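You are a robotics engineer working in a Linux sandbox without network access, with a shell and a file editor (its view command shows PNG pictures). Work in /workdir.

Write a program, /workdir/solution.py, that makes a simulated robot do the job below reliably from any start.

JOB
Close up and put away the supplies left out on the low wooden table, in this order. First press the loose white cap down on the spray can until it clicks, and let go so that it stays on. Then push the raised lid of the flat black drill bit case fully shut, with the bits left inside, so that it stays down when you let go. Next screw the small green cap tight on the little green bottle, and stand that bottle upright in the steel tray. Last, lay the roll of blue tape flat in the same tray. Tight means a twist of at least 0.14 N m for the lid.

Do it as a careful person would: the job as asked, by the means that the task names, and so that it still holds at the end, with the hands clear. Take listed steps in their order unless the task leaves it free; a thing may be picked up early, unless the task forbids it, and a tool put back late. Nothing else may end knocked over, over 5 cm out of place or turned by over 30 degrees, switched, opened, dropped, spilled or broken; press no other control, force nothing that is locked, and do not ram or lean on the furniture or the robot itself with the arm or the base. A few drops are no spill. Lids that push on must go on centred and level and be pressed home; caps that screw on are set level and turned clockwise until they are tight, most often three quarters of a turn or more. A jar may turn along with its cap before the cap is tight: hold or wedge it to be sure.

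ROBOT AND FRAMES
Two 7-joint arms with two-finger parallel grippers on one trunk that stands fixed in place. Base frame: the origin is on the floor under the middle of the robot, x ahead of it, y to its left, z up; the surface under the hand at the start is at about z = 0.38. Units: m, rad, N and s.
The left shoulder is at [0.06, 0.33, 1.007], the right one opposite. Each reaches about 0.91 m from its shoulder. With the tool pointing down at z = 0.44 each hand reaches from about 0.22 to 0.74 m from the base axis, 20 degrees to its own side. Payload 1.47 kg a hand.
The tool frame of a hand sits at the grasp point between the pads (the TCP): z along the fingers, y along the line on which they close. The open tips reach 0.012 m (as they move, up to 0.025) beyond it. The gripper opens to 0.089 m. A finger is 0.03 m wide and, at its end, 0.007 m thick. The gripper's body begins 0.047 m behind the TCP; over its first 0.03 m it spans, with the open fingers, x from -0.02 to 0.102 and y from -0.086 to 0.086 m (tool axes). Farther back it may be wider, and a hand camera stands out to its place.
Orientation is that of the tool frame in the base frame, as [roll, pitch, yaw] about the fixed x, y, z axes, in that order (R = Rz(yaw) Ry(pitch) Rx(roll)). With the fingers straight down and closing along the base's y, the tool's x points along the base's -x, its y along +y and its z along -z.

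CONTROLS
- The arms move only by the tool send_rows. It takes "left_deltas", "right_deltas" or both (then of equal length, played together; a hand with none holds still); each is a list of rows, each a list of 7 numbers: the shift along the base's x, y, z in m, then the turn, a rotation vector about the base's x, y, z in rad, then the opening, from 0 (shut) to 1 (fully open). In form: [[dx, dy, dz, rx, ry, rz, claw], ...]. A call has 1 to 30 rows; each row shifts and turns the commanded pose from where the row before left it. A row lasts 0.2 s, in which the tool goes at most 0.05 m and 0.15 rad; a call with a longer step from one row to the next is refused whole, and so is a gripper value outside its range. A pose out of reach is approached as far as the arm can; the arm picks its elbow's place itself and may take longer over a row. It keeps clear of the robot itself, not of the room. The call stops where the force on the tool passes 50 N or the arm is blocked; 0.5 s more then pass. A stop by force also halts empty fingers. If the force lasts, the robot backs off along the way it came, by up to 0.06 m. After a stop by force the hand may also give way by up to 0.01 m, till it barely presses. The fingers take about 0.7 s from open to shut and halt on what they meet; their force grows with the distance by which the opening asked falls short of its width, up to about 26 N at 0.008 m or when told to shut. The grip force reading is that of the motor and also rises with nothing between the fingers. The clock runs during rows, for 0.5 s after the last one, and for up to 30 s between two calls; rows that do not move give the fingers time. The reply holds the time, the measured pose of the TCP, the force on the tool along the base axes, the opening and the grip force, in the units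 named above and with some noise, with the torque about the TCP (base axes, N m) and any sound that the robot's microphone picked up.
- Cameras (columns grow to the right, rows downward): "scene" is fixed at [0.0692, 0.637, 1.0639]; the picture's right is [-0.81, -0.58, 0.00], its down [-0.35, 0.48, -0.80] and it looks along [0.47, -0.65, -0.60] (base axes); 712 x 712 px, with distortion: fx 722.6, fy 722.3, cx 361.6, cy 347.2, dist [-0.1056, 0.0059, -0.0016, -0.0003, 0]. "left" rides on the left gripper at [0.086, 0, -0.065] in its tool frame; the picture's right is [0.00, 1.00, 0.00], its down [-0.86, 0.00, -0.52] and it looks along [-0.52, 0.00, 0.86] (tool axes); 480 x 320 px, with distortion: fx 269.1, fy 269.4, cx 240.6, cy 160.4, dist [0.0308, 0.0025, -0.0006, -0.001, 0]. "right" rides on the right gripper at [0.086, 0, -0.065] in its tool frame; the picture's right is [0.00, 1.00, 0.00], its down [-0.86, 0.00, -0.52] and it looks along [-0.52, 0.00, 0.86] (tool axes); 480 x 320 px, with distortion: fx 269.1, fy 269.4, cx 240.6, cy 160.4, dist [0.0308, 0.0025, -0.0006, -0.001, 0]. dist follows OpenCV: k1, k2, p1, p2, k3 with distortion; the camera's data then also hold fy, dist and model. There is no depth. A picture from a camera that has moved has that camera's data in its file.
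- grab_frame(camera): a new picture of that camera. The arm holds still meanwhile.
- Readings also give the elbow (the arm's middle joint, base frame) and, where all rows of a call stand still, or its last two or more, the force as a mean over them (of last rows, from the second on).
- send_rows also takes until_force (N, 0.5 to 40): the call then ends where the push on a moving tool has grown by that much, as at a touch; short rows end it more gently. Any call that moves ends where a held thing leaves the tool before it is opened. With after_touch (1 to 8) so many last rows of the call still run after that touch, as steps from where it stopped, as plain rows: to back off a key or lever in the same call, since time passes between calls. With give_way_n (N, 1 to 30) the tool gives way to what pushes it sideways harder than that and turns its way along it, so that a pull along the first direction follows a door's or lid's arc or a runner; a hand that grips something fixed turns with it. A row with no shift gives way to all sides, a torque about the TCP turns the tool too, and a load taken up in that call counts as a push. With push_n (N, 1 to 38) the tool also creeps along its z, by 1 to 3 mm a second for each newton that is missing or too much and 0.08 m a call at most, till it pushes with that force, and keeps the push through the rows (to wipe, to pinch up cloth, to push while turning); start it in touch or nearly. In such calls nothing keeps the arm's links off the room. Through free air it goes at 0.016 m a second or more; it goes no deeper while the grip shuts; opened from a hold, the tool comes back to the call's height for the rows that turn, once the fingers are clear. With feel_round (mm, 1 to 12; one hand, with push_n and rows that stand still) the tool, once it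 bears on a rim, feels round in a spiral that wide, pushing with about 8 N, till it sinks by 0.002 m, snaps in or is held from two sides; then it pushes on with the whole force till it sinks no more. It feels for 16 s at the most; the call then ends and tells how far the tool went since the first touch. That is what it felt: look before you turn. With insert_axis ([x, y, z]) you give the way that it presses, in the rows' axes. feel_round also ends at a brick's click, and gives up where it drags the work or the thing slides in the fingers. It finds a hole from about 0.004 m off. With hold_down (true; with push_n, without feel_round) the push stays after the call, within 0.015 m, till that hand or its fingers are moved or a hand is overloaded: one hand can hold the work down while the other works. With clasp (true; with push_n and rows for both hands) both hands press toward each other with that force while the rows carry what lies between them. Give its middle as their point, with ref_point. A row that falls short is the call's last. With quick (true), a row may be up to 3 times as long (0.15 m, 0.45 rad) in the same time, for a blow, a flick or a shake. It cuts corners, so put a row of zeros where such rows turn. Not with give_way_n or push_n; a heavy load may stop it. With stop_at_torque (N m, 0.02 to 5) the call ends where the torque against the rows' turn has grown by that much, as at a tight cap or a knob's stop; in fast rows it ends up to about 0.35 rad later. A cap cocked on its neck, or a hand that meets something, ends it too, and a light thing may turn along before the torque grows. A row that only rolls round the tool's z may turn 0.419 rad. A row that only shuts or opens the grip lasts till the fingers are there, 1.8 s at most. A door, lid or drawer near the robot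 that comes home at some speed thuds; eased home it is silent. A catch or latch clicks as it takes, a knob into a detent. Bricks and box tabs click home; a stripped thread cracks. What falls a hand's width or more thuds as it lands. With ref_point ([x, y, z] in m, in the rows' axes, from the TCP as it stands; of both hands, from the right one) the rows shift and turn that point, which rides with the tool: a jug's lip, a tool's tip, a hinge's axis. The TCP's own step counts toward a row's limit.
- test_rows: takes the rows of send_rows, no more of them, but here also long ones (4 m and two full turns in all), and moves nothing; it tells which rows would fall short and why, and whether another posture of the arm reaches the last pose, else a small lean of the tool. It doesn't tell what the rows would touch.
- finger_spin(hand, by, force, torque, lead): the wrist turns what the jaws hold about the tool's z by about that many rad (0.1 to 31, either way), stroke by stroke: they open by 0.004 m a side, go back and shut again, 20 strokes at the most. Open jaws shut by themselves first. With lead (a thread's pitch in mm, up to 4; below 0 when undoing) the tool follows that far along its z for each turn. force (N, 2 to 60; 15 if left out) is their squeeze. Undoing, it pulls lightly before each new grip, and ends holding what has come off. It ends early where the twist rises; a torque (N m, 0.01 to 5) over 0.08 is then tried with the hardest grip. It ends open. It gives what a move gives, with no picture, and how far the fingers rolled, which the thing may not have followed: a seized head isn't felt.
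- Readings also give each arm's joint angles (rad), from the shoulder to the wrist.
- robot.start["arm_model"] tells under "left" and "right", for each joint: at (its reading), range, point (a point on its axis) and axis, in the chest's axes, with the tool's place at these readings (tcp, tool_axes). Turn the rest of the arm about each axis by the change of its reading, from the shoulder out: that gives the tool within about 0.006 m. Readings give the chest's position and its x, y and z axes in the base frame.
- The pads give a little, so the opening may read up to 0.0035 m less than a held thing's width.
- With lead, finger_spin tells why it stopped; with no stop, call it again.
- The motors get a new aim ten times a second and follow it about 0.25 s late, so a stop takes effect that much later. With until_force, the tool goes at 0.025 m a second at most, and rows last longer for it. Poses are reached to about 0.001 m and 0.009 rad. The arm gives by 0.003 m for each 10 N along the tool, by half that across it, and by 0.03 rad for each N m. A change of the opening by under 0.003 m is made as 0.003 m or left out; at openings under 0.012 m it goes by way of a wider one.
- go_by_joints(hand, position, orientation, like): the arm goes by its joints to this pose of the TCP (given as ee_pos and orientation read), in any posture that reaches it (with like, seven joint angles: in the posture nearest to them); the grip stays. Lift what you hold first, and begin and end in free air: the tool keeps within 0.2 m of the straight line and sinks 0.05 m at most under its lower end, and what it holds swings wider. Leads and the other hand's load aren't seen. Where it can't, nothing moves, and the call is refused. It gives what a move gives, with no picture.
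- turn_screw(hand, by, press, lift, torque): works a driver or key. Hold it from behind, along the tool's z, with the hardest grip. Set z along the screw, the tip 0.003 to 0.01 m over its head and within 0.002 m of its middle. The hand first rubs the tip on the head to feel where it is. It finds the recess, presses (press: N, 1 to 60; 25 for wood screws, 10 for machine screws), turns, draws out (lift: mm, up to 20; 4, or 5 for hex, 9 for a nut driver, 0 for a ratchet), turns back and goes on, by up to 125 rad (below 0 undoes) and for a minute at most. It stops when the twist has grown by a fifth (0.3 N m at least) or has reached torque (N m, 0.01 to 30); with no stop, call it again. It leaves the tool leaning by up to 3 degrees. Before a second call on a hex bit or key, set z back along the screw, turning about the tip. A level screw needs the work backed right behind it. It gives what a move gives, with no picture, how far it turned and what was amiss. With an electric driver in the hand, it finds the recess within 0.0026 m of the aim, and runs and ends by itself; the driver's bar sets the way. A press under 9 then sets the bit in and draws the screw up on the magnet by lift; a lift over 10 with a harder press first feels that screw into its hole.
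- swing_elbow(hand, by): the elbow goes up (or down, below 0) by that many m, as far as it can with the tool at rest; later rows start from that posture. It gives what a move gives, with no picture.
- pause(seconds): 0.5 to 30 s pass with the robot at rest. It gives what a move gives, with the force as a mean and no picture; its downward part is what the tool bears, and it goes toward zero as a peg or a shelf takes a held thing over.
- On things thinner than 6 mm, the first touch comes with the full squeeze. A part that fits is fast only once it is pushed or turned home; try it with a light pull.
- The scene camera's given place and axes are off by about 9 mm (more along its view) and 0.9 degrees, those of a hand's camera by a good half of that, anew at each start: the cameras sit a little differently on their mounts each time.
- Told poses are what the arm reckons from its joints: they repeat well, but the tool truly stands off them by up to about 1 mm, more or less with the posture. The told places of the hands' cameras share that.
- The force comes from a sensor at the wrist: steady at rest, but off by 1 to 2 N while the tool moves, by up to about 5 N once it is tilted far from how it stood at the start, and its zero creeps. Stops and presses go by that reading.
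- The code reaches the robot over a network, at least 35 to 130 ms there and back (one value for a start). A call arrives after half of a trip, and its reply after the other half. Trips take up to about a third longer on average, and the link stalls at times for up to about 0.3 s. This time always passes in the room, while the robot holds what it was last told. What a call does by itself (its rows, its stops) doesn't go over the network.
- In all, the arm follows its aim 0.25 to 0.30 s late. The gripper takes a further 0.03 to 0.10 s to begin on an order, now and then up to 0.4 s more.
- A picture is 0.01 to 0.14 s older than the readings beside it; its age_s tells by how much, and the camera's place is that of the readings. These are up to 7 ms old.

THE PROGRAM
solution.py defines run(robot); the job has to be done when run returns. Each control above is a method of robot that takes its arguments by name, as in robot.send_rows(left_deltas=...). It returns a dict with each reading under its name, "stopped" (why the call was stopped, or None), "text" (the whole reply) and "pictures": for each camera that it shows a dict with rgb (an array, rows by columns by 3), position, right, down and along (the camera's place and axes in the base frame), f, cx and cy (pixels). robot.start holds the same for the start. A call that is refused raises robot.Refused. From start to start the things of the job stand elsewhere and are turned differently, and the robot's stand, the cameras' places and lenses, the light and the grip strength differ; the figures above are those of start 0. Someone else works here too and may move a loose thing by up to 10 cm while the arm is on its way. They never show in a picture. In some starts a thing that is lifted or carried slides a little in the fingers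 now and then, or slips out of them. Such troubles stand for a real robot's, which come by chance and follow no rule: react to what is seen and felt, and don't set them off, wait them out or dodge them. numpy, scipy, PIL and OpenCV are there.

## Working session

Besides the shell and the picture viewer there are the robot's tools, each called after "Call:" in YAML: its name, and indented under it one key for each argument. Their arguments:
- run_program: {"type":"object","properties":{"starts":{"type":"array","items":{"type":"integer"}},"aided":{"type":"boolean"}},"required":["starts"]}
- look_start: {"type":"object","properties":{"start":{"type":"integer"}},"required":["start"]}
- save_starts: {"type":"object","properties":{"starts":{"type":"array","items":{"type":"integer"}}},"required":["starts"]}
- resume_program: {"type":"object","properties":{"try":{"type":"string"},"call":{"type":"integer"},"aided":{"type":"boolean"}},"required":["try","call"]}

Start 0 reads:
time: 0.0
left_ee_pos: [0.5915, 0.2908, 0.7997]
left_orientation: [3.141, 0.0, 3.142]
left_contact_force: [0.0, 0.0, 0.0]
left_torque: [0.0, 0.0, 0.0]
left_opening: 0.0888
left_finger_force: 0.1
left_joint angles: [-0.574, 0.559, 0.705, 1.955, -0.497, 0.806, -2.731]
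left_elbow: [0.2371, 0.4041, 1.2342]
right_ee_pos: [0.3375, -0.1987, 0.7793]
right_orientation: [-3.142, 0.0, 3.141]
right_contact_force: [0.0, 0.0, 0.0]
right_torque: [0.0, 0.0, 0.0]
right_opening: 0.0888
right_finger_force: 0.1
right_joint angles: [1.148, -0.161, -0.763, 2.824, -0.26, 0.447, -2.515]
right_elbow: [0.089, -0.3538, 1.3019]
chest position: [0.0001, -0.0, 1.007]
chest axes: [[1.0, 0.0, 0.0], [0.0, 1.0, 0.0], [0.0, 0.0, 1.0]]
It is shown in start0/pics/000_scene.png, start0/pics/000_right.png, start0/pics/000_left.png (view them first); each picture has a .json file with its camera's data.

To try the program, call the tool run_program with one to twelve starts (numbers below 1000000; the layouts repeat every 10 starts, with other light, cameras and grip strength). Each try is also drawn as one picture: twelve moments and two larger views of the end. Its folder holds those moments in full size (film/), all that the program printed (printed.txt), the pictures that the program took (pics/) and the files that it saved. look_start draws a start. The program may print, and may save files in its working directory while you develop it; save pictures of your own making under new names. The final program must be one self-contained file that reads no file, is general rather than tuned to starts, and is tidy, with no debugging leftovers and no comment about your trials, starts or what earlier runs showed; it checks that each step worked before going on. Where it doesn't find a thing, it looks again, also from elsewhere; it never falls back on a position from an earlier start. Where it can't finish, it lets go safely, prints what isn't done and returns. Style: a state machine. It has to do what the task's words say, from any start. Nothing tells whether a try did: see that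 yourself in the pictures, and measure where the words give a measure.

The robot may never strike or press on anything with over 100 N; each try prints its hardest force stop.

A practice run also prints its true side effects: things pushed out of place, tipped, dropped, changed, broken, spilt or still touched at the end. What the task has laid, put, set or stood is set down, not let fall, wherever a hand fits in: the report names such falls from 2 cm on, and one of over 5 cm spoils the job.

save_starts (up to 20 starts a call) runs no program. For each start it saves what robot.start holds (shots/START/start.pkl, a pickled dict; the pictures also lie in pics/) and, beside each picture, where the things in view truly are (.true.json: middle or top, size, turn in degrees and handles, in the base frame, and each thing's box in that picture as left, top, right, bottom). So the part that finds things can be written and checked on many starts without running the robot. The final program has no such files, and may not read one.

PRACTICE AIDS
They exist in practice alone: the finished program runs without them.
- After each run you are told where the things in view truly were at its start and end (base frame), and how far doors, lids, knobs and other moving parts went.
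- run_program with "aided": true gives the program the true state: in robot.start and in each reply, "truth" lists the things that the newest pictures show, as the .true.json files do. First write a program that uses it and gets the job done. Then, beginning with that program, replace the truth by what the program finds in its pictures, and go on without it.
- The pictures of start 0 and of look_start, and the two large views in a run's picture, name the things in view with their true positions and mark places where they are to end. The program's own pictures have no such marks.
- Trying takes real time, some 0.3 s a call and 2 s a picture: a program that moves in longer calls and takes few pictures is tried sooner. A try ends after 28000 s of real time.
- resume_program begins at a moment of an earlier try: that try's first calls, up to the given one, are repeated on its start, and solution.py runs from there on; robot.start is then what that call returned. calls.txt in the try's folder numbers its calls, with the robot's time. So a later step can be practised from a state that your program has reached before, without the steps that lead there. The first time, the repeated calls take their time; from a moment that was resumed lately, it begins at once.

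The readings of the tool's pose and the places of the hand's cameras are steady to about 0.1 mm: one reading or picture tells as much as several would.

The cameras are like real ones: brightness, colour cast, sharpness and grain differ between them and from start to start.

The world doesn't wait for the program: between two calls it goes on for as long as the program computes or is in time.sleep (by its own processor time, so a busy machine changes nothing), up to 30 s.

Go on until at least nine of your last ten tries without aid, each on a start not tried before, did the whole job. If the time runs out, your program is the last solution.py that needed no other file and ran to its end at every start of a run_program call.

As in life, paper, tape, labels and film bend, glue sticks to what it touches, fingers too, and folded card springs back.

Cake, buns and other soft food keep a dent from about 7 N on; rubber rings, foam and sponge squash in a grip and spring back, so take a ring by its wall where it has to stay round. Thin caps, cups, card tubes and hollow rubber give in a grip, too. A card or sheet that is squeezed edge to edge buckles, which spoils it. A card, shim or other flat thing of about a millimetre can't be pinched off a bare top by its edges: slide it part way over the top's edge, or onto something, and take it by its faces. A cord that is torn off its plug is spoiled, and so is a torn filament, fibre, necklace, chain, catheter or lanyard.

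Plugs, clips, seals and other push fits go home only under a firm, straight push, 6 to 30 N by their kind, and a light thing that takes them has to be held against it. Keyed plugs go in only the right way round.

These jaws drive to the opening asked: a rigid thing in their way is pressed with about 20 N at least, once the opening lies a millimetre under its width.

```bash
cd /workdir; ls -laR . | head -50; nproc; free -g; python3 -c "import cv2, numpy, scipy; print(cv2.__version__, numpy.__version__, scipy.__version__)"; pip list 2>/dev/null
```

```text
.:
total 16
drwxr-xr-x  4 agent agent 4096 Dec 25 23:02 .
drwxr-xr-x 22 root  root  4096 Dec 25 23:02 ..
drwxr-xr-x  2 agent agent 4096 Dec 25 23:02 pics
drwxr-xr-x  3 agent agent 4096 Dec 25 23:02 start0

./pics:
total 8
drwxr-xr-x 2 agent agent 4096 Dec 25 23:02 .
drwxr-xr-x 4 agent agent 4096 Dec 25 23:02 ..

./start0:
total 12
drwxr-xr-x 3 agent agent 4096 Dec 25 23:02 .
drwxr-xr-x 4 agent agent 4096 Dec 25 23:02 ..
drwxr-xr-x 2 agent agent 4096 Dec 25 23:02 pics

./start0/pics:
total 1180
drwxr-xr-x 2 agent agent   4096 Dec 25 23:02 .
drwxr-xr-x 3 agent agent   4096 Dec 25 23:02 ..
-rw-r--r-- 1 agent agent    271 Jan  1  1970 000_left.json
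-rw-r--r-- 1 agent agent 196295 Jan  1  1970 000_left.png
-rw-r--r-- 1 agent agent    273 Jan  1  1970 000_right.json
-rw-r--r-- 1 agent agent 215834 Jan  1  1970 000_right.png
-rw-r--r-- 1 agent agent    277 Jan  1  1970 000_scene.json
-rw-r--r-- 1 agent agent 770355 Jan  1  1970 000_scene.png
2
               total        used        free      shared  buff/cache   available
Mem:               3           0           3           0           0           3
Swap:              0           0           0
4.12.0 2.3.5 1.16.1
```

View /workdir/start0/pics/000_scene.png

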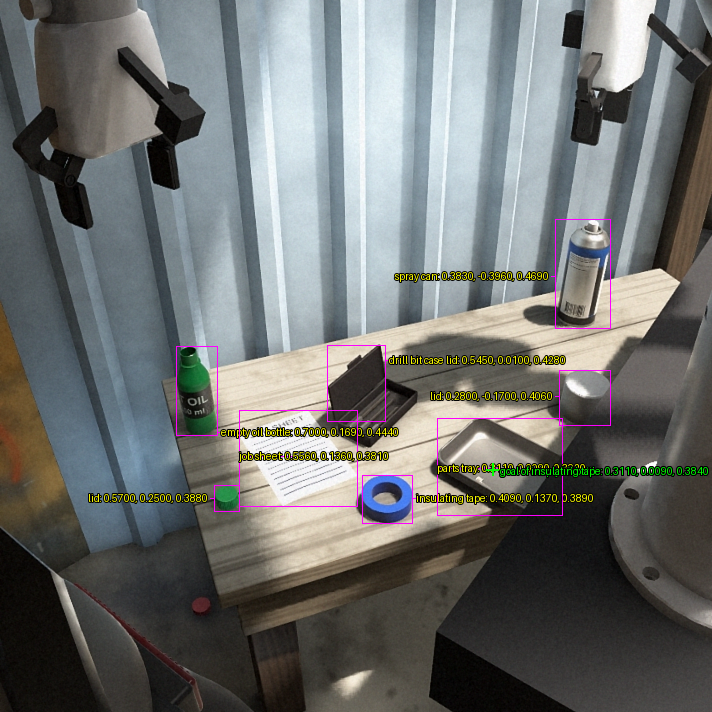

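View /workdir/start0/pics/000_right.png

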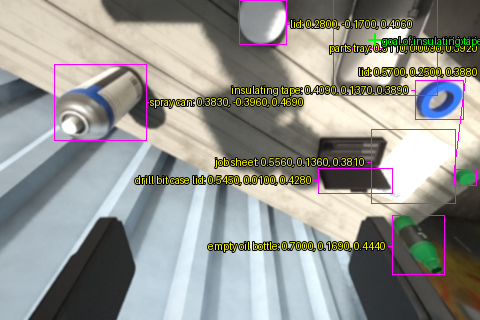

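View /workdir/start0/pics/000_left.png

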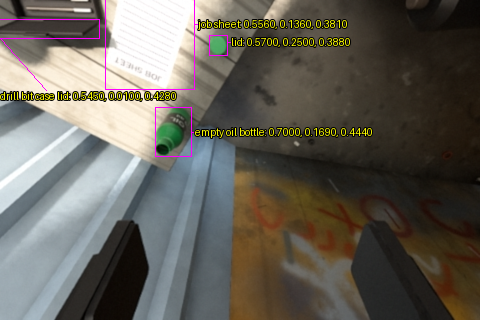

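Call:
save_starts:
  starts: [0,1,2,3,4,5,6,7,8,9,10,11,12,13,14,15,16,17,18,19]

```text
shots/0: start.pkl, pics/000_scene.true.json, pics/000_right.true.json, pics/000_left.true.json
shots/1: start.pkl, pics/000_scene.true.json, pics/000_right.true.json, pics/000_left.true.json
shots/2: start.pkl, pics/000_scene.true.json, pics/000_right.true.json, pics/000_left.true.json
shots/3: start.pkl, pics/000_scene.true.json, pics/000_right.true.json, pics/000_left.true.json
shots/4: start.pkl, pics/000_scene.true.json, pics/000_right.true.json, pics/000_left.true.json
shots/5: start.pkl, pics/000_scene.true.json, pics/000_right.true.json, pics/000_left.true.json
shots/6: start.pkl, pics/000_scene.true.json, pics/000_right.true.json, pics/000_left.true.json
shots/7: start.pkl, pics/000_scene.true.json, pics/000_right.true.json, pics/000_left.true.json
shots/8: start.pkl, pics/000_scene.true.json, pics/000_right.true.json, pics/000_left.true.json
shots/9: start.pkl, pics/000_scene.true.json, pics/000_right.true.json, pics/000_left.true.json
shots/10: start.pkl, pics/000_scene.true.json, pics/000_right.true.json, pics/000_left.true.json
shots/11: start.pkl, pics/000_scene.true.json, pics/000_right.true.json, pics/000_left.true.json
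shots/12: start.pkl, pics/000_scene.true.json, pics/000_right.true.json, pics/000_left.true.json
shots/13: start.pkl, pics/000_scene.true.json, pics/000_right.true.json, pics/000_left.true.json
shots/14: start.pkl, pics/000_scene.true.json, pics/000_right.true.json, pics/000_left.true.json
shots/15: start.pkl, pics/000_scene.true.json, pics/000_right.true.json, pics/000_left.true.json
shots/16: start.pkl, pics/000_scene.true.json, pics/000_right.true.json, pics/000_left.true.json
shots/17: start.pkl, pics/000_scene.true.json, pics/000_right.true.json, pics/000_left.true.json
shots/18: start.pkl, pics/000_scene.true.json, pics/000_right.true.json, pics/000_left.true.json
shots/19: start.pkl, pics/000_scene.true.json, pics/000_right.true.json, pics/000_left.true.json
```

```bash
cd /workdir; cat start0/pics/*.json; ls -R shots | head -40
```

```text
{"position": [0.5057, 0.2904, 0.8644], "right": [0.0004, 1.0, 0.0013], "down": [0.8555, -0.001, 0.5178], "along": [0.5178, 0.001, -0.8555], "f": 269.1, "cx": 240.6, "cy": 160.4, "fy": 269.4, "dist": [0.0308, 0.0025, -0.0006, -0.001, 0], "model": "radial", "age_s": 0.015}{"position": [0.251, -0.1987, 0.8441], "right": [0.0006, 1.0, 0.0007], "down": [0.8551, -0.0009, 0.5184], "along": [0.5184, 0.0002, -0.8551], "f": 269.1, "cx": 240.6, "cy": 160.4, "fy": 269.4, "dist": [0.0308, 0.0025, -0.0006, -0.001, 0], "model": "radial", "age_s": 0.036}{"position": [0.0692, 0.637, 1.0639], "right": [-0.8125, -0.5829, 0.0], "down": [-0.3475, 0.4844, -0.8029], "along": [0.468, -0.6523, -0.5962], "f": 722.6, "cx": 361.6, "cy": 347.2, "fy": 722.3, "dist": [-0.1056, 0.0059, -0.0016, -0.0003, 0], "model": "radial", "age_s": 0.069}shots:
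0
1
10
11
12
13
14
15
16
17
18
19
2
3
4
5
6
7
8
9

shots/0:
pics
start.pkl

shots/0/pics:
000_left.json
000_left.png
000_left.true.json
000_right.json
000_right.png
000_right.true.json
000_scene.json
000_scene.png
000_scene.true.json

shots/1:
pics
start.pkl
```

```bash
cd /workdir; cat shots/0/pics/000_scene.true.json; echo; python3 -c "
import pickle
s=pickle.load(open('shots/0/start.pkl','rb'))
for k,v in s.items():
    if k=='pictures':
        for c,p in v.items(): print(c,{a:(b if a!='rgb' else b.shape) for a,b in p.items()})
    else: print(k,':',v)
"
python3 -c "
import cv2, numpy as np
for g in range(3):
    ims=[cv2.imread(f'shots/{i}/pics/000_scene.png') for i in range(4*g,4*g+4)]
    cv2.imwrite(f'pics/m{g}.png',np.vstack([np.hstack(ims[:2]),np.hstack(ims[2:])]))
"
```

```text
{"time_s": 0.0, "things": [{"name": "spray can", "centre": [0.383, -0.396, 0.469], "size": [0.066, 0.066, 0.179], "yaw": 67.0, "tilt": 0, "foot_top_z": [0.38, 0.559], "box": [555, 219, 610, 328]}, {"name": "drill bit case lid", "centre": [0.545, 0.01, 0.428], "handles": [[0.551, 0.01, 0.46]], "moves": "turns", "axis": [0.0, 1.0, 0.0], "pivot": [0.538, 0.01, 0.4], "now": 100.0, "shut_open": [0.0, 120.0], "box": [327, 345, 385, 421]}, {"name": "empty oil bottle", "centre": [0.7, 0.169, 0.444], "size": [0.044, 0.044, 0.128], "yaw": -156.0, "tilt": 0, "foot_top_z": [0.38, 0.508], "box": [176, 346, 217, 435]}, {"name": "bolt dish", "top": [0.311, 0.009, 0.384], "size": [0.142, 0.092], "yaw": -5.0}, {"name": "insulating tape", "centre": [0.409, 0.137, 0.389], "size": [0.062, 0.062, 0.019], "yaw": -175.0, "tilt": 0, "foot_top_z": [0.38, 0.399], "box": [362, 475, 412, 523]}, {"name": "lid", "centre": [0.28, -0.17, 0.406], "size": [0.066, 0.066, 0.051], "yaw": -90.0, "tilt": 0, "foot_top_z": [0.38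, 0.431], "box": [559, 370, 610, 425]}, {"name": "lid", "centre": [0.57, 0.25, 0.388], "size": [0.028, 0.028, 0.016], "yaw": -90.0, "tilt": 0, "foot_top_z": [0.38, 0.396], "box": [214, 485, 239, 511]}, {"name": "parts tray", "centre": [0.311, 0.009, 0.392], "size": [0.16, 0.11, 0.025], "yaw": -5.0, "tilt": 0, "foot_top_z": [0.38, 0.405], "box": [437, 418, 562, 515]}, {"name": "job sheet", "centre": [0.556, 0.136, 0.381], "corners": [[0.645, 0.152, 0.38], [0.511, 0.214, 0.38], [0.466, 0.119, 0.381], [0.6, 0.057, 0.38]], "top_z": 0.382, "own_corners": [[0.511, 0.214, 0.38], [0.466, 0.119, 0.381], [0.6, 0.057, 0.38], [0.645, 0.152, 0.38]], "lies_open": 1.0, "box": [239, 410, 357, 506]}]}
stopped : None
text : time: 0.0
left_ee_pos: [0.5915, 0.2908, 0.7997]
left_orientation: [3.141, 0.0, 3.142]
left_contact_force: [0.0, 0.0, 0.0]
left_torque: [0.0, 0.0, 0.0]
left_opening: 0.0888
left_finger_force: 0.1
left_joint angles: [-0.574, 0.559, 0.705, 1.955, -0.497, 0.806, -2.731]
left_elbow: [0.2371, 0.4041, 1.2342]
right_ee_pos: [0.3375, -0.1987, 0.7793]
right_orientation: [-3.142, 0.0, 3.141]
right_contact_force: [0.0, 0.0, 0.0]
right_torque: [0.0, 0.0, 0.0]
right_opening: 0.0888
right_finger_force: 0.1
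right_joint angles: [1.148, -0.161, -0.763, 2.824, -0.26, 0.447, -2.515]
right_elbow: [0.089, -0.3538, 1.3019]
chest position: [0.0001, -0.0, 1.007]
chest axes: [[1.0, 0.0, 0.0], [0.0, 1.0, 0.0], [0.0, 0.0, 1.0]]
time : 0.0
left_ee_pos : [0.5915, 0.2908, 0.7997]
left_orientation : [3.141, 0.0, 3.142]
left_contact_force : [0.0, 0.0, 0.0]
left_torque : [0.0, 0.0, 0.0]
left_opening : 0.0888
left_finger_force : 0.1
left_joint angles : [-0.574, 0.559, 0.705, 1.955, -0.497, 0.806, -2.731]
left_elbow : [0.2371, 0.4041, 1.2342]
right_ee_pos : [0.3375, -0.1987, 0.7793]
right_orientation : [-3.142, 0.0, 3.141]
right_contact_force : [0.0, 0.0, 0.0]
right_torque : [0.0, 0.0, 0.0]
right_opening : 0.0888
right_finger_force : 0.1
right_joint angles : [1.148, -0.161, -0.763, 2.824, -0.26, 0.447, -2.515]
right_elbow : [0.089, -0.3538, 1.3019]
chest position : [0.0001, -0.0, 1.007]
chest axes : [[1.0, 0.0, 0.0], [0.0, 1.0, 0.0], [0.0, 0.0, 1.0]]
scene {'position': array([0.0692, 0.637 , 1.0639]), 'right': array([-0.8125, -0.5829,  0.    ]), 'down': array([-0.3475,  0.4844, -0.8029]), 'along': array([ 0.468 , -0.6523, -0.5962]), 'f': 722.6, 'cx': 361.6, 'cy': 347.2, 'fy': 722.3, 'dist': array([-0.1056,  0.0059, -0.0016, -0.0003,  0.    ]), 'model': 'radial', 'age_s': 0.069, 'rgb': (712, 712, 3)}
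right {'position': array([ 0.251 , -0.1987,  0.8441]), 'right': array([6.e-04, 1.e+00, 7.e-04]), 'down': array([ 0.8551, -0.0009,  0.5184]), 'along': array([ 5.184e-01,  2.000e-04, -8.551e-01]), 'f': 269.1, 'cx': 240.6, 'cy': 160.4, 'fy': 269.4, 'dist': array([ 0.0308,  0.0025, -0.0006, -0.001 ,  0.    ]), 'model': 'radial', 'age_s': 0.036, 'rgb': (320, 480, 3)}
left {'position': array([0.5057, 0.2904, 0.8644]), 'right': array([4.0e-04, 1.0e+00, 1.3e-03]), 'down': array([ 0.8555, -0.001 ,  0.5178]), 'along': array([ 0.5178,  0.001 , -0.8555]), 'f': 269.1, 'cx': 240.6, 'cy': 160.4, 'fy': 269.4, 'dist': array([ 0.0308,  0.0025, -0.0006, -0.001 ,  0.    ]), 'model': 'radial', 'age_s': 0.015, 'rgb': (320, 480, 3)}
arm_model : {'left': {'at': [-0.57491, 0.55885, 0.70564, 1.95529, -0.49672, 0.80652, -2.73179], 'range': [[-3.05433, 3.05433], [-2.02458, 2.05949], [-3.05433, 3.05433], [-0.05236, 3.15905], [-3.05433, 3.05433], [-1.65806, 3.10669], [-3.05433, 3.05433]], 'point': [[0.06, 0.33, 0.0], [0.06, 0.33, 0.0], [0.1904, 0.4145, 0.2484], [0.2373, 0.4043, 0.2272], [0.5221, 0.321, 0.0393], [0.5221, 0.321, 0.0393], [0.5918, 0.2908, -0.0577]], 'axis': [[0.0, 0.0, -1.0], [-0.5438, 0.8392, 0.0], [-0.445, -0.2883, -0.8478], [0.0474, 0.9378, -0.3438], [-0.6621, 0.2873, 0.6922], [0.3981, 0.9173, 0.0001], [0.0001, -0.0001, 1.0]], 'slides': [False, False, False, False, False, False, False], 'tcp': [0.5917, 0.2908, -0.2075], 'tool_axes': [[-1.0, -0.0003, 0.0001], [-0.0003, 1.0, 0.0001], [-0.0001, 0.0001, -1.0]]}, 'right': {'at': [1.14755, -0.16074, -0.76341, 2.82324, -0.26023, 0.44768, -2.51519], 'range': [[-3.05433, 3.05433], [-2.02458, 2.05949], [-3.05433, 3.05433], [-0.05236, 3.15905], [-3.05433, 3.05433], [-1.65806, 3.10669], [-3.05433, 3.05433]], 'point': [[0.06, -0.33, 0.0], [0.06,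 -0.33, 0.0], [0.0407, -0.3727, 0.2892], [0.0892, -0.3535, 0.2953], [0.276, -0.2434, 0.019], [0.276, -0.2434, 0.019], [0.3376, -0.1989, -0.0779]], 'axis': [[0.0, 0.0, 1.0], [-0.9118, 0.4107, 0.0], [-0.0657, -0.1459, 0.9871], [-0.3784, 0.919, 0.1106], [0.3514, 0.2532, -0.9013], [-0.586, 0.8103, -0.0008], [0.0008, -0.0004, -1.0]], 'slides': [False, False, False, False, False, False, False], 'tcp': [0.3377, -0.1989, -0.2277], 'tool_axes': [[-1.0, 0.0003, -0.0008], [0.0002, 1.0, -0.0004], [0.0008, -0.0004, -1.0]]}}
```

View /workdir/pics/m0.png

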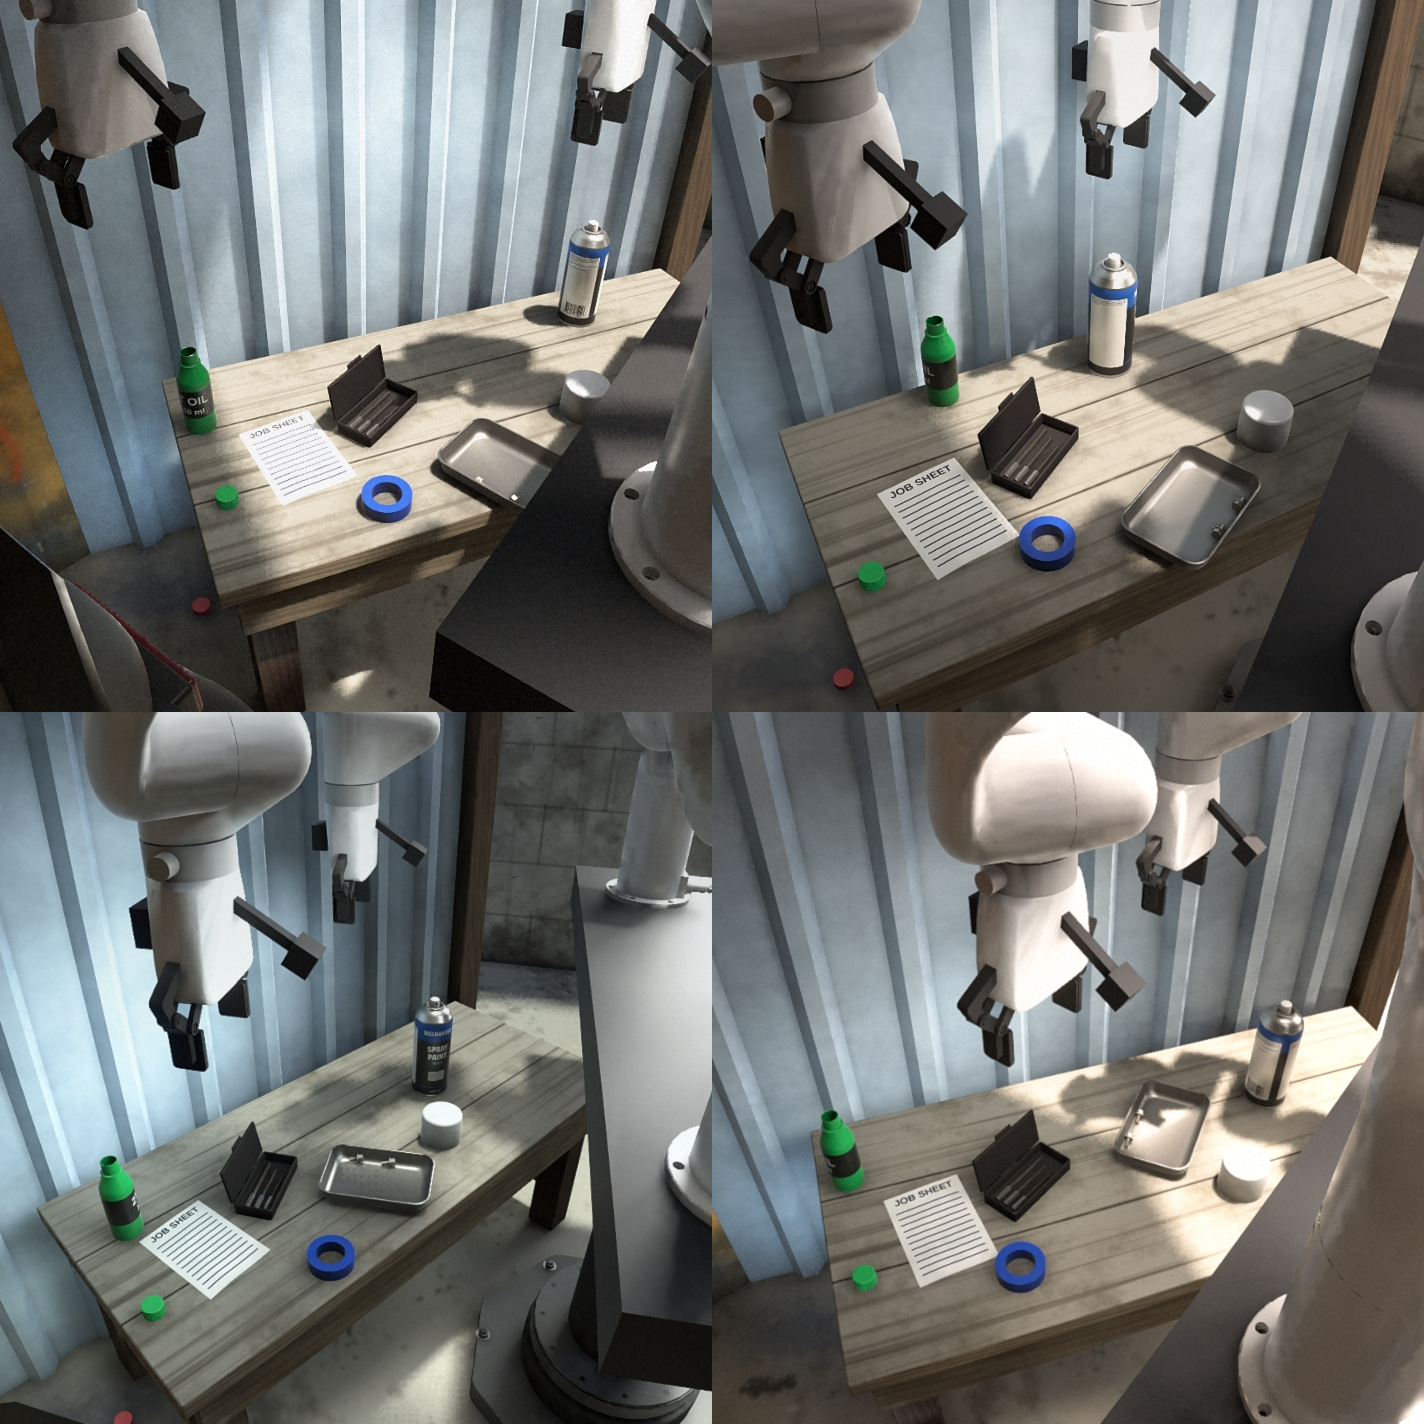

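View /workdir/pics/m1.png

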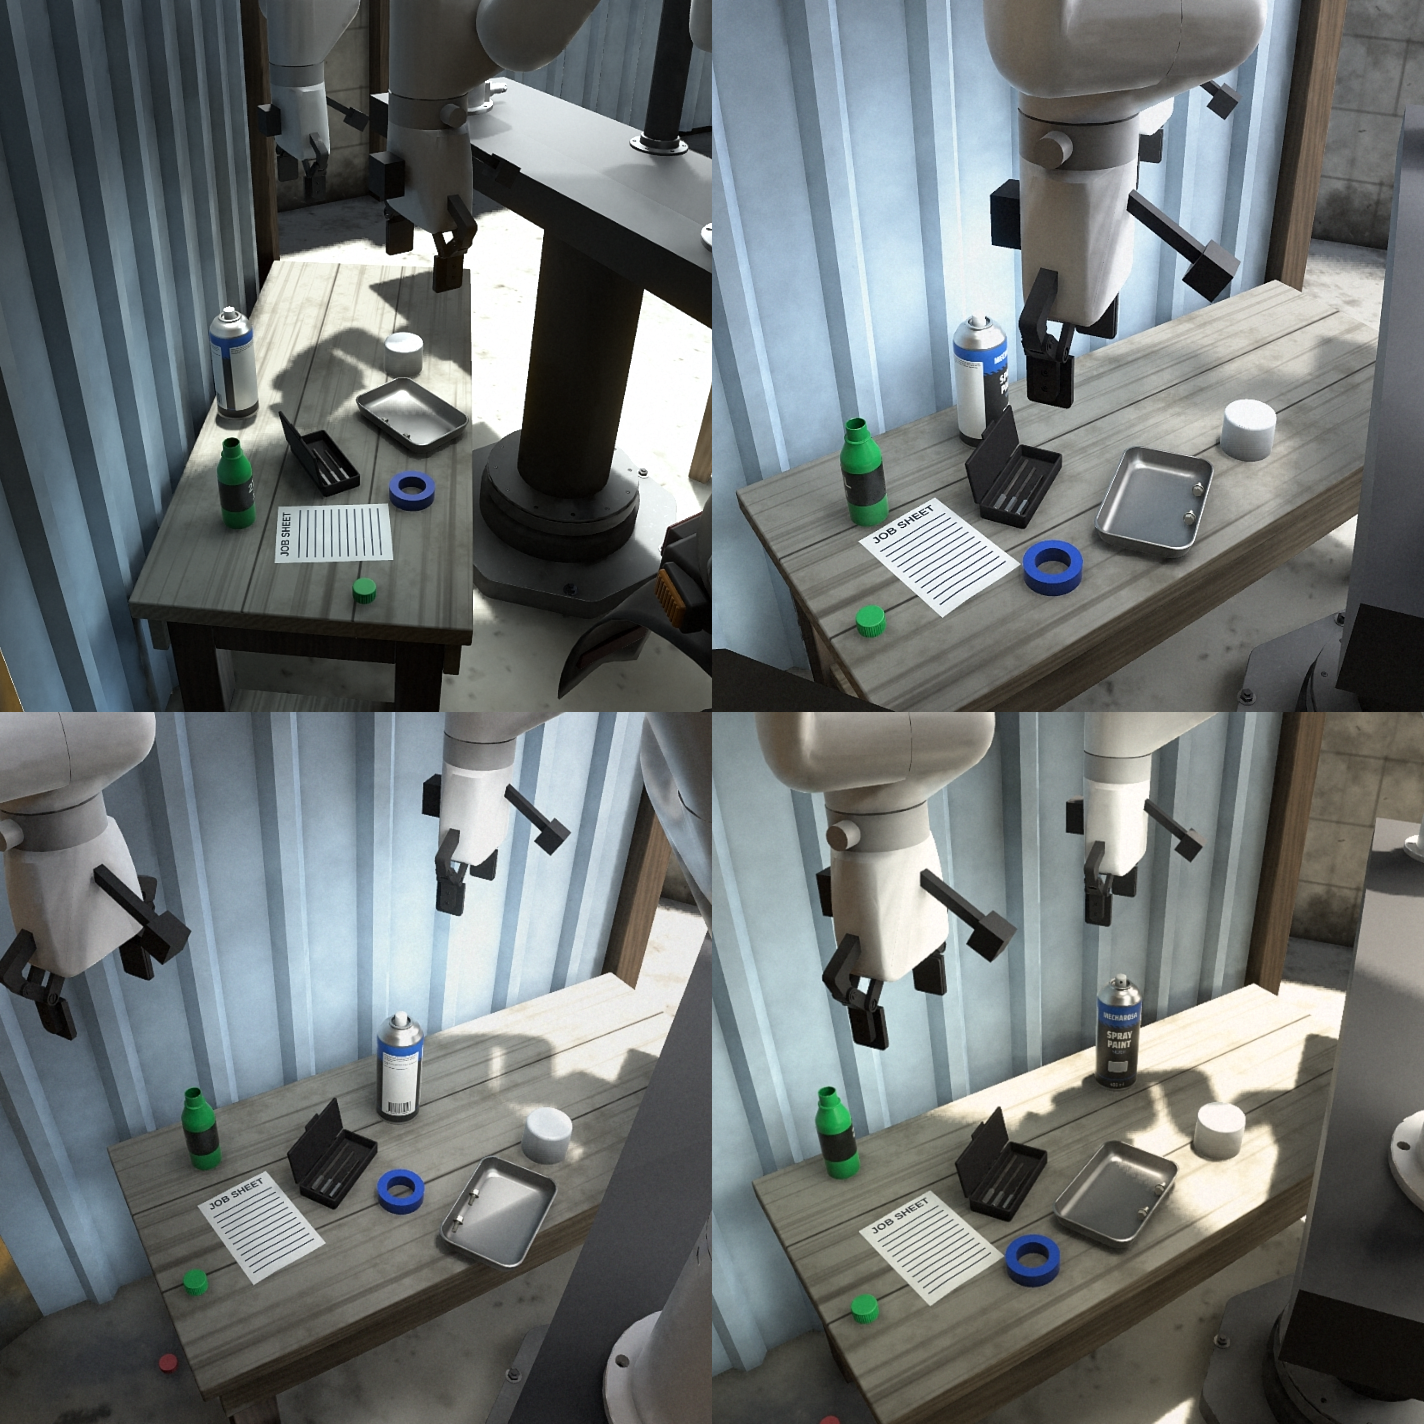

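View /workdir/pics/m2.png

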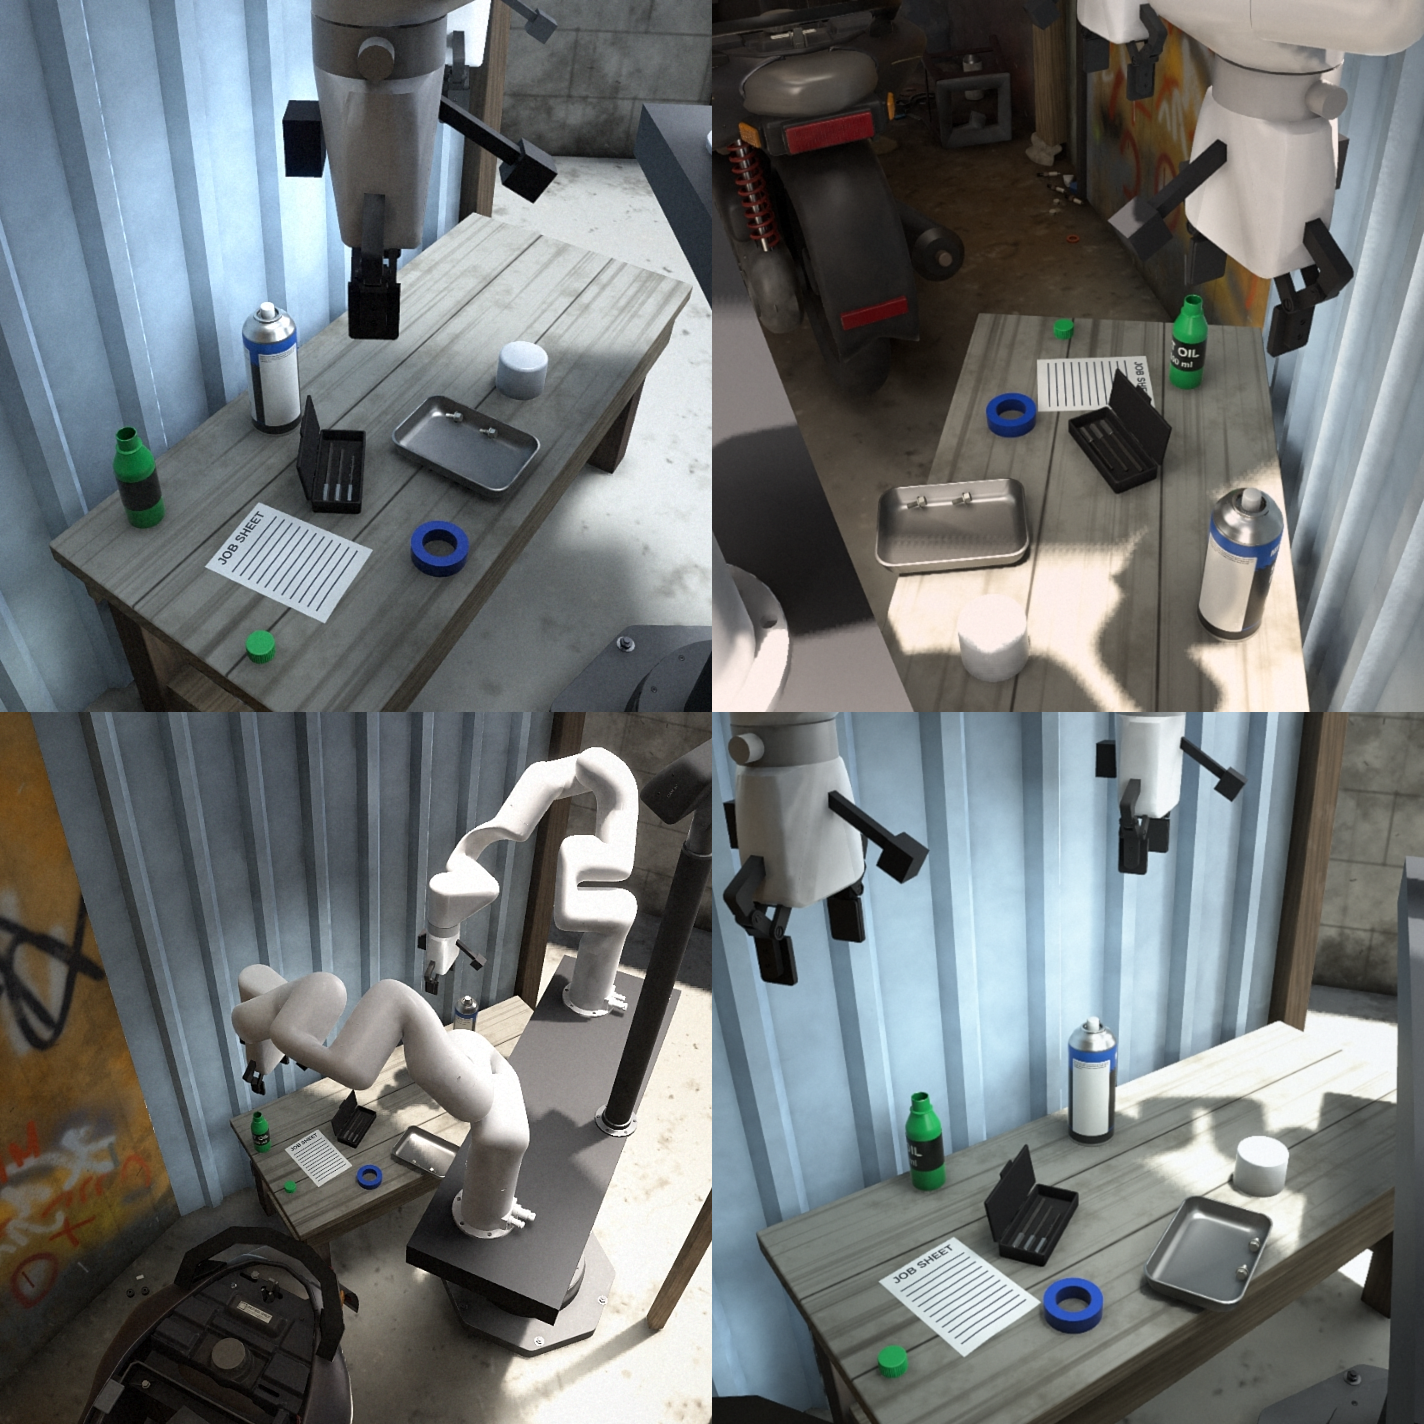

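```bash
cd /workdir; python3 -c "
import json,pickle,numpy as np
for i in range(20):
    d={}
    for c in ['scene','left','right']:
        for t in json.load(open(f'shots/{i}/pics/000_{c}.true.json'))['things']:
            n=t['name']
            if n=='lid': n='wcap' if t['size'][0]>0.05 else 'gcap'
            d[n]=t
    s=pickle.load(open(f'shots/{i}/start.pkl','rb'))
    print(i,'L',s['left_ee_pos'],'R',s['right_ee_pos'],'chest',s['chest position'], 'cam',s['pictures']['scene']['position'],s['pictures']['scene']['f'],s['pictures']['left']['f'],s['pictures']['right']['f'])
    if i<12:
      print('   ',' | '.join(f'{n[:9]} {t.get(\"centre\",t.get(\"top\"))} {t.get(\"yaw\",\"\")} {t.get(\"axis\",\"\")} {t.get(\"now\",\"\")}' for n,t in sorted(d.items()) if n not in ('bolt dish',)))
      print('   ',{n:t.get('size') for n,t in d.items()} if i<3 else '')
"

```

```text
0 L [0.5915, 0.2908, 0.7997] R [0.3375, -0.1987, 0.7793] chest [0.0001, -0.0, 1.007] cam [0.0692 0.637  1.0639] 722.6 269.1 269.1
    drill bit [0.545, 0.01, 0.428]  [0.0, 1.0, 0.0] 100.0 | empty oil [0.7, 0.169, 0.444] -156.0   | gcap [0.57, 0.25, 0.388] -90.0   | insulatin [0.409, 0.137, 0.389] -175.0   | job sheet [0.556, 0.136, 0.381]    | parts tra [0.311, 0.009, 0.392] -5.0   | spray can [0.383, -0.396, 0.469] 67.0   | wcap [0.28, -0.17, 0.406] -90.0  
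    {'spray can': [0.066, 0.066, 0.179], 'drill bit case lid': None, 'empty oil bottle': [0.044, 0.044, 0.128], 'bolt dish': [0.142, 0.092], 'insulating tape': [0.062, 0.062, 0.019], 'wcap': [0.066, 0.066, 0.051], 'gcap': [0.028, 0.028, 0.016], 'parts tray': [0.16, 0.11, 0.025], 'job sheet': None}
1 L [0.5498, 0.2135, 0.7452] R [0.5214, -0.2054, 0.7009] chest [-0.0001, 0.0001, 1.007] cam [0.1315 0.6046 1.1083] 804.4 269.1 269.1
    box bolt [0.265, -0.038, 0.39] 48.0   | drill bit [0.496, 0.02, 0.387] -90.0   | drill bit [0.51, 0.01, 0.39] -90.0   | drill bit [0.545, 0.01, 0.428]  [0.0, 1.0, 0.0] 100.0 | empty oil [0.678, -0.028, 0.444] 129.0   | gcap [0.57, 0.25, 0.388] -90.0   | insulatin [0.43, 0.12, 0.389] -90.0   | job sheet [0.556, 0.135, 0.381]    | parts tra [0.311, -0.003, 0.392] 83.0   | spray can [0.518, -0.203, 0.469] -45.0   | wcap [0.28, -0.17, 0.406] -90.0  
    {'spray can': [0.066, 0.066, 0.179], 'drill bit case lid': None, 'empty oil bottle': [0.044, 0.044, 0.128], 'bolt dish': [0.142, 0.092], 'insulating tape': [0.062, 0.062, 0.019], 'gcap': [0.028, 0.028, 0.016], 'job sheet': None, 'wcap': [0.066, 0.066, 0.051], 'drill bit case': [0.12, 0.056, 0.02], 'drill bit': [0.075, 0.007, 0.006], 'parts tray': [0.16, 0.11, 0.025], 'box bolt': [0.014, 0.014, 0.022]}
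2 L [0.5127, 0.2461, 0.7634] R [0.4964, -0.2067, 0.7291] chest [0.0, -0.0001, 1.007] cam [0.2601 0.7225 1.0553] 668.2 269.1 269.1
    box bolt [0.397, -0.03, 0.39] 148.0   | drill bit [0.574, 0.06, 0.387] -90.0   | drill bit [0.56, 0.06, 0.39] -90.0   | drill bit [0.595, 0.06, 0.428]  [0.0, 1.0, 0.0] 100.0 | empty oil [0.72, 0.187, 0.444] -28.0   | gcap [0.62, 0.3, 0.388] -90.0   | insulatin [0.432, 0.17, 0.389] 88.0   | job sheet [0.606, 0.185, 0.381]    | parts tra [0.405, 0.012, 0.392] -177.0   | spray can [0.37, -0.26, 0.469] -153.0   | wcap [0.33, -0.12, 0.406] -90.0  
    {'spray can': [0.066, 0.066, 0.179], 'drill bit case lid': None, 'empty oil bottle': [0.044, 0.044, 0.128], 'bolt dish': [0.142, 0.092], 'insulating tape': [0.062, 0.062, 0.019], 'wcap': [0.066, 0.066, 0.051], 'box bolt': [0.014, 0.014, 0.022], 'gcap': [0.028, 0.028, 0.016], 'job sheet': None, 'drill bit': [0.095, 0.007, 0.006], 'parts tray': [0.16, 0.11, 0.025], 'drill bit case': [0.12, 0.056, 0.02]}
3 L [0.4226, 0.1887, 0.7598] R [0.4851, -0.1623, 0.7242] chest [0.0001, 0.0002, 1.0069] cam [0.0649 0.607  1.195 ] 763.0 269.1 269.1
    box bolt [0.445, -0.034, 0.39] -109.0   | drill bit [0.524, 0.11, 0.387] -90.0   | drill bit [0.51, 0.11, 0.39] -90.0   | drill bit [0.545, 0.11, 0.428]  [0.0, 1.0, 0.0] 100.0 | empty oil [0.709, 0.258, 0.444] 143.0   | gcap [0.57, 0.35, 0.388] -90.0   | insulatin [0.43, 0.22, 0.389] -90.0   | job sheet [0.556, 0.235, 0.381]    | parts tra [0.417, -0.084, 0.392] -74.0   | spray can [0.337, -0.251, 0.469] 43.0   | wcap [0.28, -0.07, 0.406] -90.0  
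    
4 L [0.4717, 0.2438, 0.7766] R [0.4283, -0.1737, 0.7148] chest [0.0001, 0.0002, 1.007] cam [0.8976 0.9326 1.1723] 868.0 269.1 269.1
    box bolt [0.379, 0.07, 0.39] -114.0   | drill bit [0.496, 0.07, 0.387] -90.0   | drill bit [0.51, 0.06, 0.39] -90.0   | drill bit [0.545, 0.06, 0.428]  [0.0, 1.0, 0.0] 100.0 | empty oil [0.656, 0.106, 0.444] -82.0   | gcap [0.57, 0.3, 0.388] -90.0   | insulatin [0.43, 0.17, 0.389] -90.0   | job sheet [0.556, 0.185, 0.381]    | parts tra [0.346, 0.022, 0.392] -79.0   | spray can [0.568, -0.135, 0.469] -37.0   | wcap [0.28, -0.12, 0.406] -90.0  
    
5 L [0.3748, 0.272, 0.7239] R [0.4443, -0.1282, 0.7236] chest [0.0001, 0.0001, 1.0069] cam [0.2083 0.762  1.0565] 868.0 269.1 269.1
    box bolt [0.314, 0.044, 0.39] 57.0   | drill bit [0.496, 0.07, 0.387] -90.0   | drill bit [0.51, 0.06, 0.39] -90.0   | drill bit [0.545, 0.06, 0.428]  [0.0, 1.0, 0.0] 100.0 | empty oil [0.656, 0.16, 0.444] 107.0   | gcap [0.57, 0.3, 0.388] -90.0   | insulatin [0.43, 0.17, 0.389] -90.0   | job sheet [0.556, 0.185, 0.381]    | parts tra [0.356, 0.036, 0.392] 92.0   | spray can [0.597, -0.023, 0.469] -78.0   | wcap [0.28, -0.12, 0.406] -90.0  
    
6 L [0.603, 0.2435, 0.799] R [0.4322, -0.1664, 0.754] chest [0.0, 0.0001, 1.007] cam [0.1492 0.6042 1.1835] 771.4 269.1 269.1
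    box bolt [0.332, 0.02, 0.39] -126.0   | drill bit [0.496, 0.02, 0.387] -90.0   | drill bit [0.51, 0.01, 0.39] -90.0   | drill bit [0.545, 0.01, 0.428]  [0.0, 1.0, 0.0] 100.0 | empty oil [0.685, 0.08, 0.444] 95.0   | gcap [0.57, 0.25, 0.388] -90.0   | insulatin [0.419, 0.006, 0.389] -74.0   | job sheet [0.556, 0.135, 0.381]    | parts tra [0.29, -0.02, 0.392] -91.0   | spray can [0.498, -0.139, 0.469] 89.0   | wcap [0.28, -0.17, 0.406] -90.0  
    
7 L [0.5262, 0.2687, 0.7289] R [0.4543, -0.0896, 0.7012] chest [0.0001, 0.0001, 1.0069] cam [0.1869 0.7504 1.0602] 762.1 269.1 269.1
    box bolt [0.335, 0.101, 0.39] 46.0   | drill bit [0.524, 0.11, 0.387] -90.0   | drill bit [0.51, 0.11, 0.39] -90.0   | drill bit [0.545, 0.11, 0.428]  [0.0, 1.0, 0.0] 100.0 | empty oil [0.726, 0.166, 0.444] -2.0   | gcap [0.57, 0.35, 0.388] -90.0   | insulatin [0.43, 0.22, 0.389] -90.0   | job sheet [0.556, 0.235, 0.381]    | parts tra [0.374, 0.085, 0.392] 81.0   | spray can [0.46, -0.164, 0.469] -158.0   | wcap [0.28, -0.07, 0.406] -90.0  
    
8 L [0.462, 0.0257, 0.7981] R [0.3925, -0.4259, 0.7574] chest [0.0001, 0.0002, 1.007] cam [0.4496 0.5013 1.1046] 832.3 269.1 269.1
    box bolt [0.331, -0.263, 0.39] 112.0   | drill bit [0.545, -0.19, 0.428]  [0.0, 1.0, 0.0] 100.0 | empty oil [0.726, -0.116, 0.444] 1.0   | gcap [0.57, 0.05, 0.388] -90.0   | insulatin [0.395, -0.079, 0.389] -22.0   | job sheet [0.556, -0.065, 0.381]    | parts tra [0.361, -0.234, 0.392] 147.0   | spray can [0.598, -0.285, 0.469] -28.0   | wcap [0.28, -0.37, 0.406] -90.0  
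    
9 L [0.6118, 0.1911, 0.767] R [0.4764, -0.2257, 0.7588] chest [0.0, 0.0001, 1.0069] cam [ 0.1439 -0.6072  1.1055] 851.7 269.1 269.1
    drill bit [0.524, 0.01, 0.387] -90.0   | drill bit [0.51, 0.01, 0.39] -90.0   | drill bit [0.545, 0.01, 0.428]  [0.0, 1.0, 0.0] 100.0 | empty oil [0.665, 0.084, 0.444] -69.0   | gcap [0.57, 0.25, 0.388] -90.0   | insulatin [0.43, 0.12, 0.389] -90.0   | job sheet [0.556, 0.135, 0.381]    | spray can [0.502, -0.241, 0.469] 53.0   | wcap [0.28, -0.17, 0.406] -90.0  
    
10 L [0.5896, 0.2384, 0.7852] R [0.4021, -0.2302, 0.7579] chest [-0.0001, -0.0001, 1.007] cam [-0.1682  1.2382  2.1639] 868.0 269.1 269.1
    drill bit [0.545, 0.01, 0.428]  [0.0, 1.0, 0.0] 100.0 | empty oil [0.7, 0.169, 0.444] -156.0   | gcap [0.57, 0.25, 0.388] -90.0   | insulatin [0.409, 0.137, 0.389] -175.0   | job sheet [0.556, 0.135, 0.381]    | spray can [0.383, -0.396, 0.469] 67.0  
    
11 L [0.6357, 0.1815, 0.7817] R [0.4575, -0.1971, 0.7822] chest [0.0, 0.0, 1.007] cam [0.2312 0.7008 1.0147] 827.0 269.1 269.1
    drill bit [0.496, 0.02, 0.387] -90.0   | drill bit [0.51, 0.01, 0.39] -90.0   | drill bit [0.545, 0.01, 0.428]  [0.0, 1.0, 0.0] 100.0 | empty oil [0.678, -0.028, 0.444] 129.0   | gcap [0.57, 0.25, 0.388] -90.0   | insulatin [0.43, 0.12, 0.389] -90.0   | job sheet [0.556, 0.135, 0.381]    | spray can [0.518, -0.203, 0.469] -45.0   | wcap [0.28, -0.17, 0.406] -90.0  
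    
12 L [0.4135, 0.2089, 0.6948] R [0.5699, -0.1678, 0.7028] chest [0.0001, -0.0, 1.007] cam [ 0.066  -0.5569  1.1716] 868.0 269.1 269.1
13 L [0.4568, 0.221, 0.7387] R [0.4919, -0.1719, 0.7623] chest [0.0001, -0.0, 1.007] cam [ 0.1467 -0.6358  1.1472] 788.1 269.1 269.1
14 L [0.3348, 0.2032, 0.7882] R [0.4381, -0.149, 0.7801] chest [0.0, -0.0, 1.0071] cam [0.0998 0.9301 1.3473] 868.0 269.1 269.1
15 L [0.5153, 0.3332, 0.7683] R [0.5234, -0.1752, 0.7] chest [-0.0001, 0.0, 1.0072] cam [0.0427 0.6728 1.1103] 860.1 269.1 269.1
16 L [0.5945, 0.2392, 0.7994] R [0.4137, -0.2077, 0.7604] chest [0.0, -0.0, 1.007] cam [0.0876 1.3459 1.4214] 868.0 269.1 269.1
17 L [0.5107, 0.3898, 0.7629] R [0.4982, -0.1026, 0.7195] chest [-0.0, -0.0001, 1.0069] cam [0.112  0.7291 1.0953] 733.4 269.1 269.1
18 L [0.6025, 0.0433, 0.7997] R [0.4619, -0.4759, 0.7368] chest [-0.0002, -0.0001, 1.0071] cam [0.3172 0.4833 1.0784] 835.0 269.1 269.1
19 L [0.4337, 0.1619, 0.717] R [0.5356, -0.2167, 0.7692] chest [0.0, -0.0, 1.007] cam [ 0.1386 -0.546   1.167 ] 868.0 269.1 269.1
```

```bash
cd /workdir; python3 -c "
import cv2, numpy as np
rows=[]
for g in range(4):
    rows.append(np.hstack([cv2.imread(f'shots/{i}/pics/000_right.png') for i in range(3*g,3*g+3)]))
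cv2.imwrite('pics/m0.png',np.vstack(rows))
"
```

```text
(no output)
```

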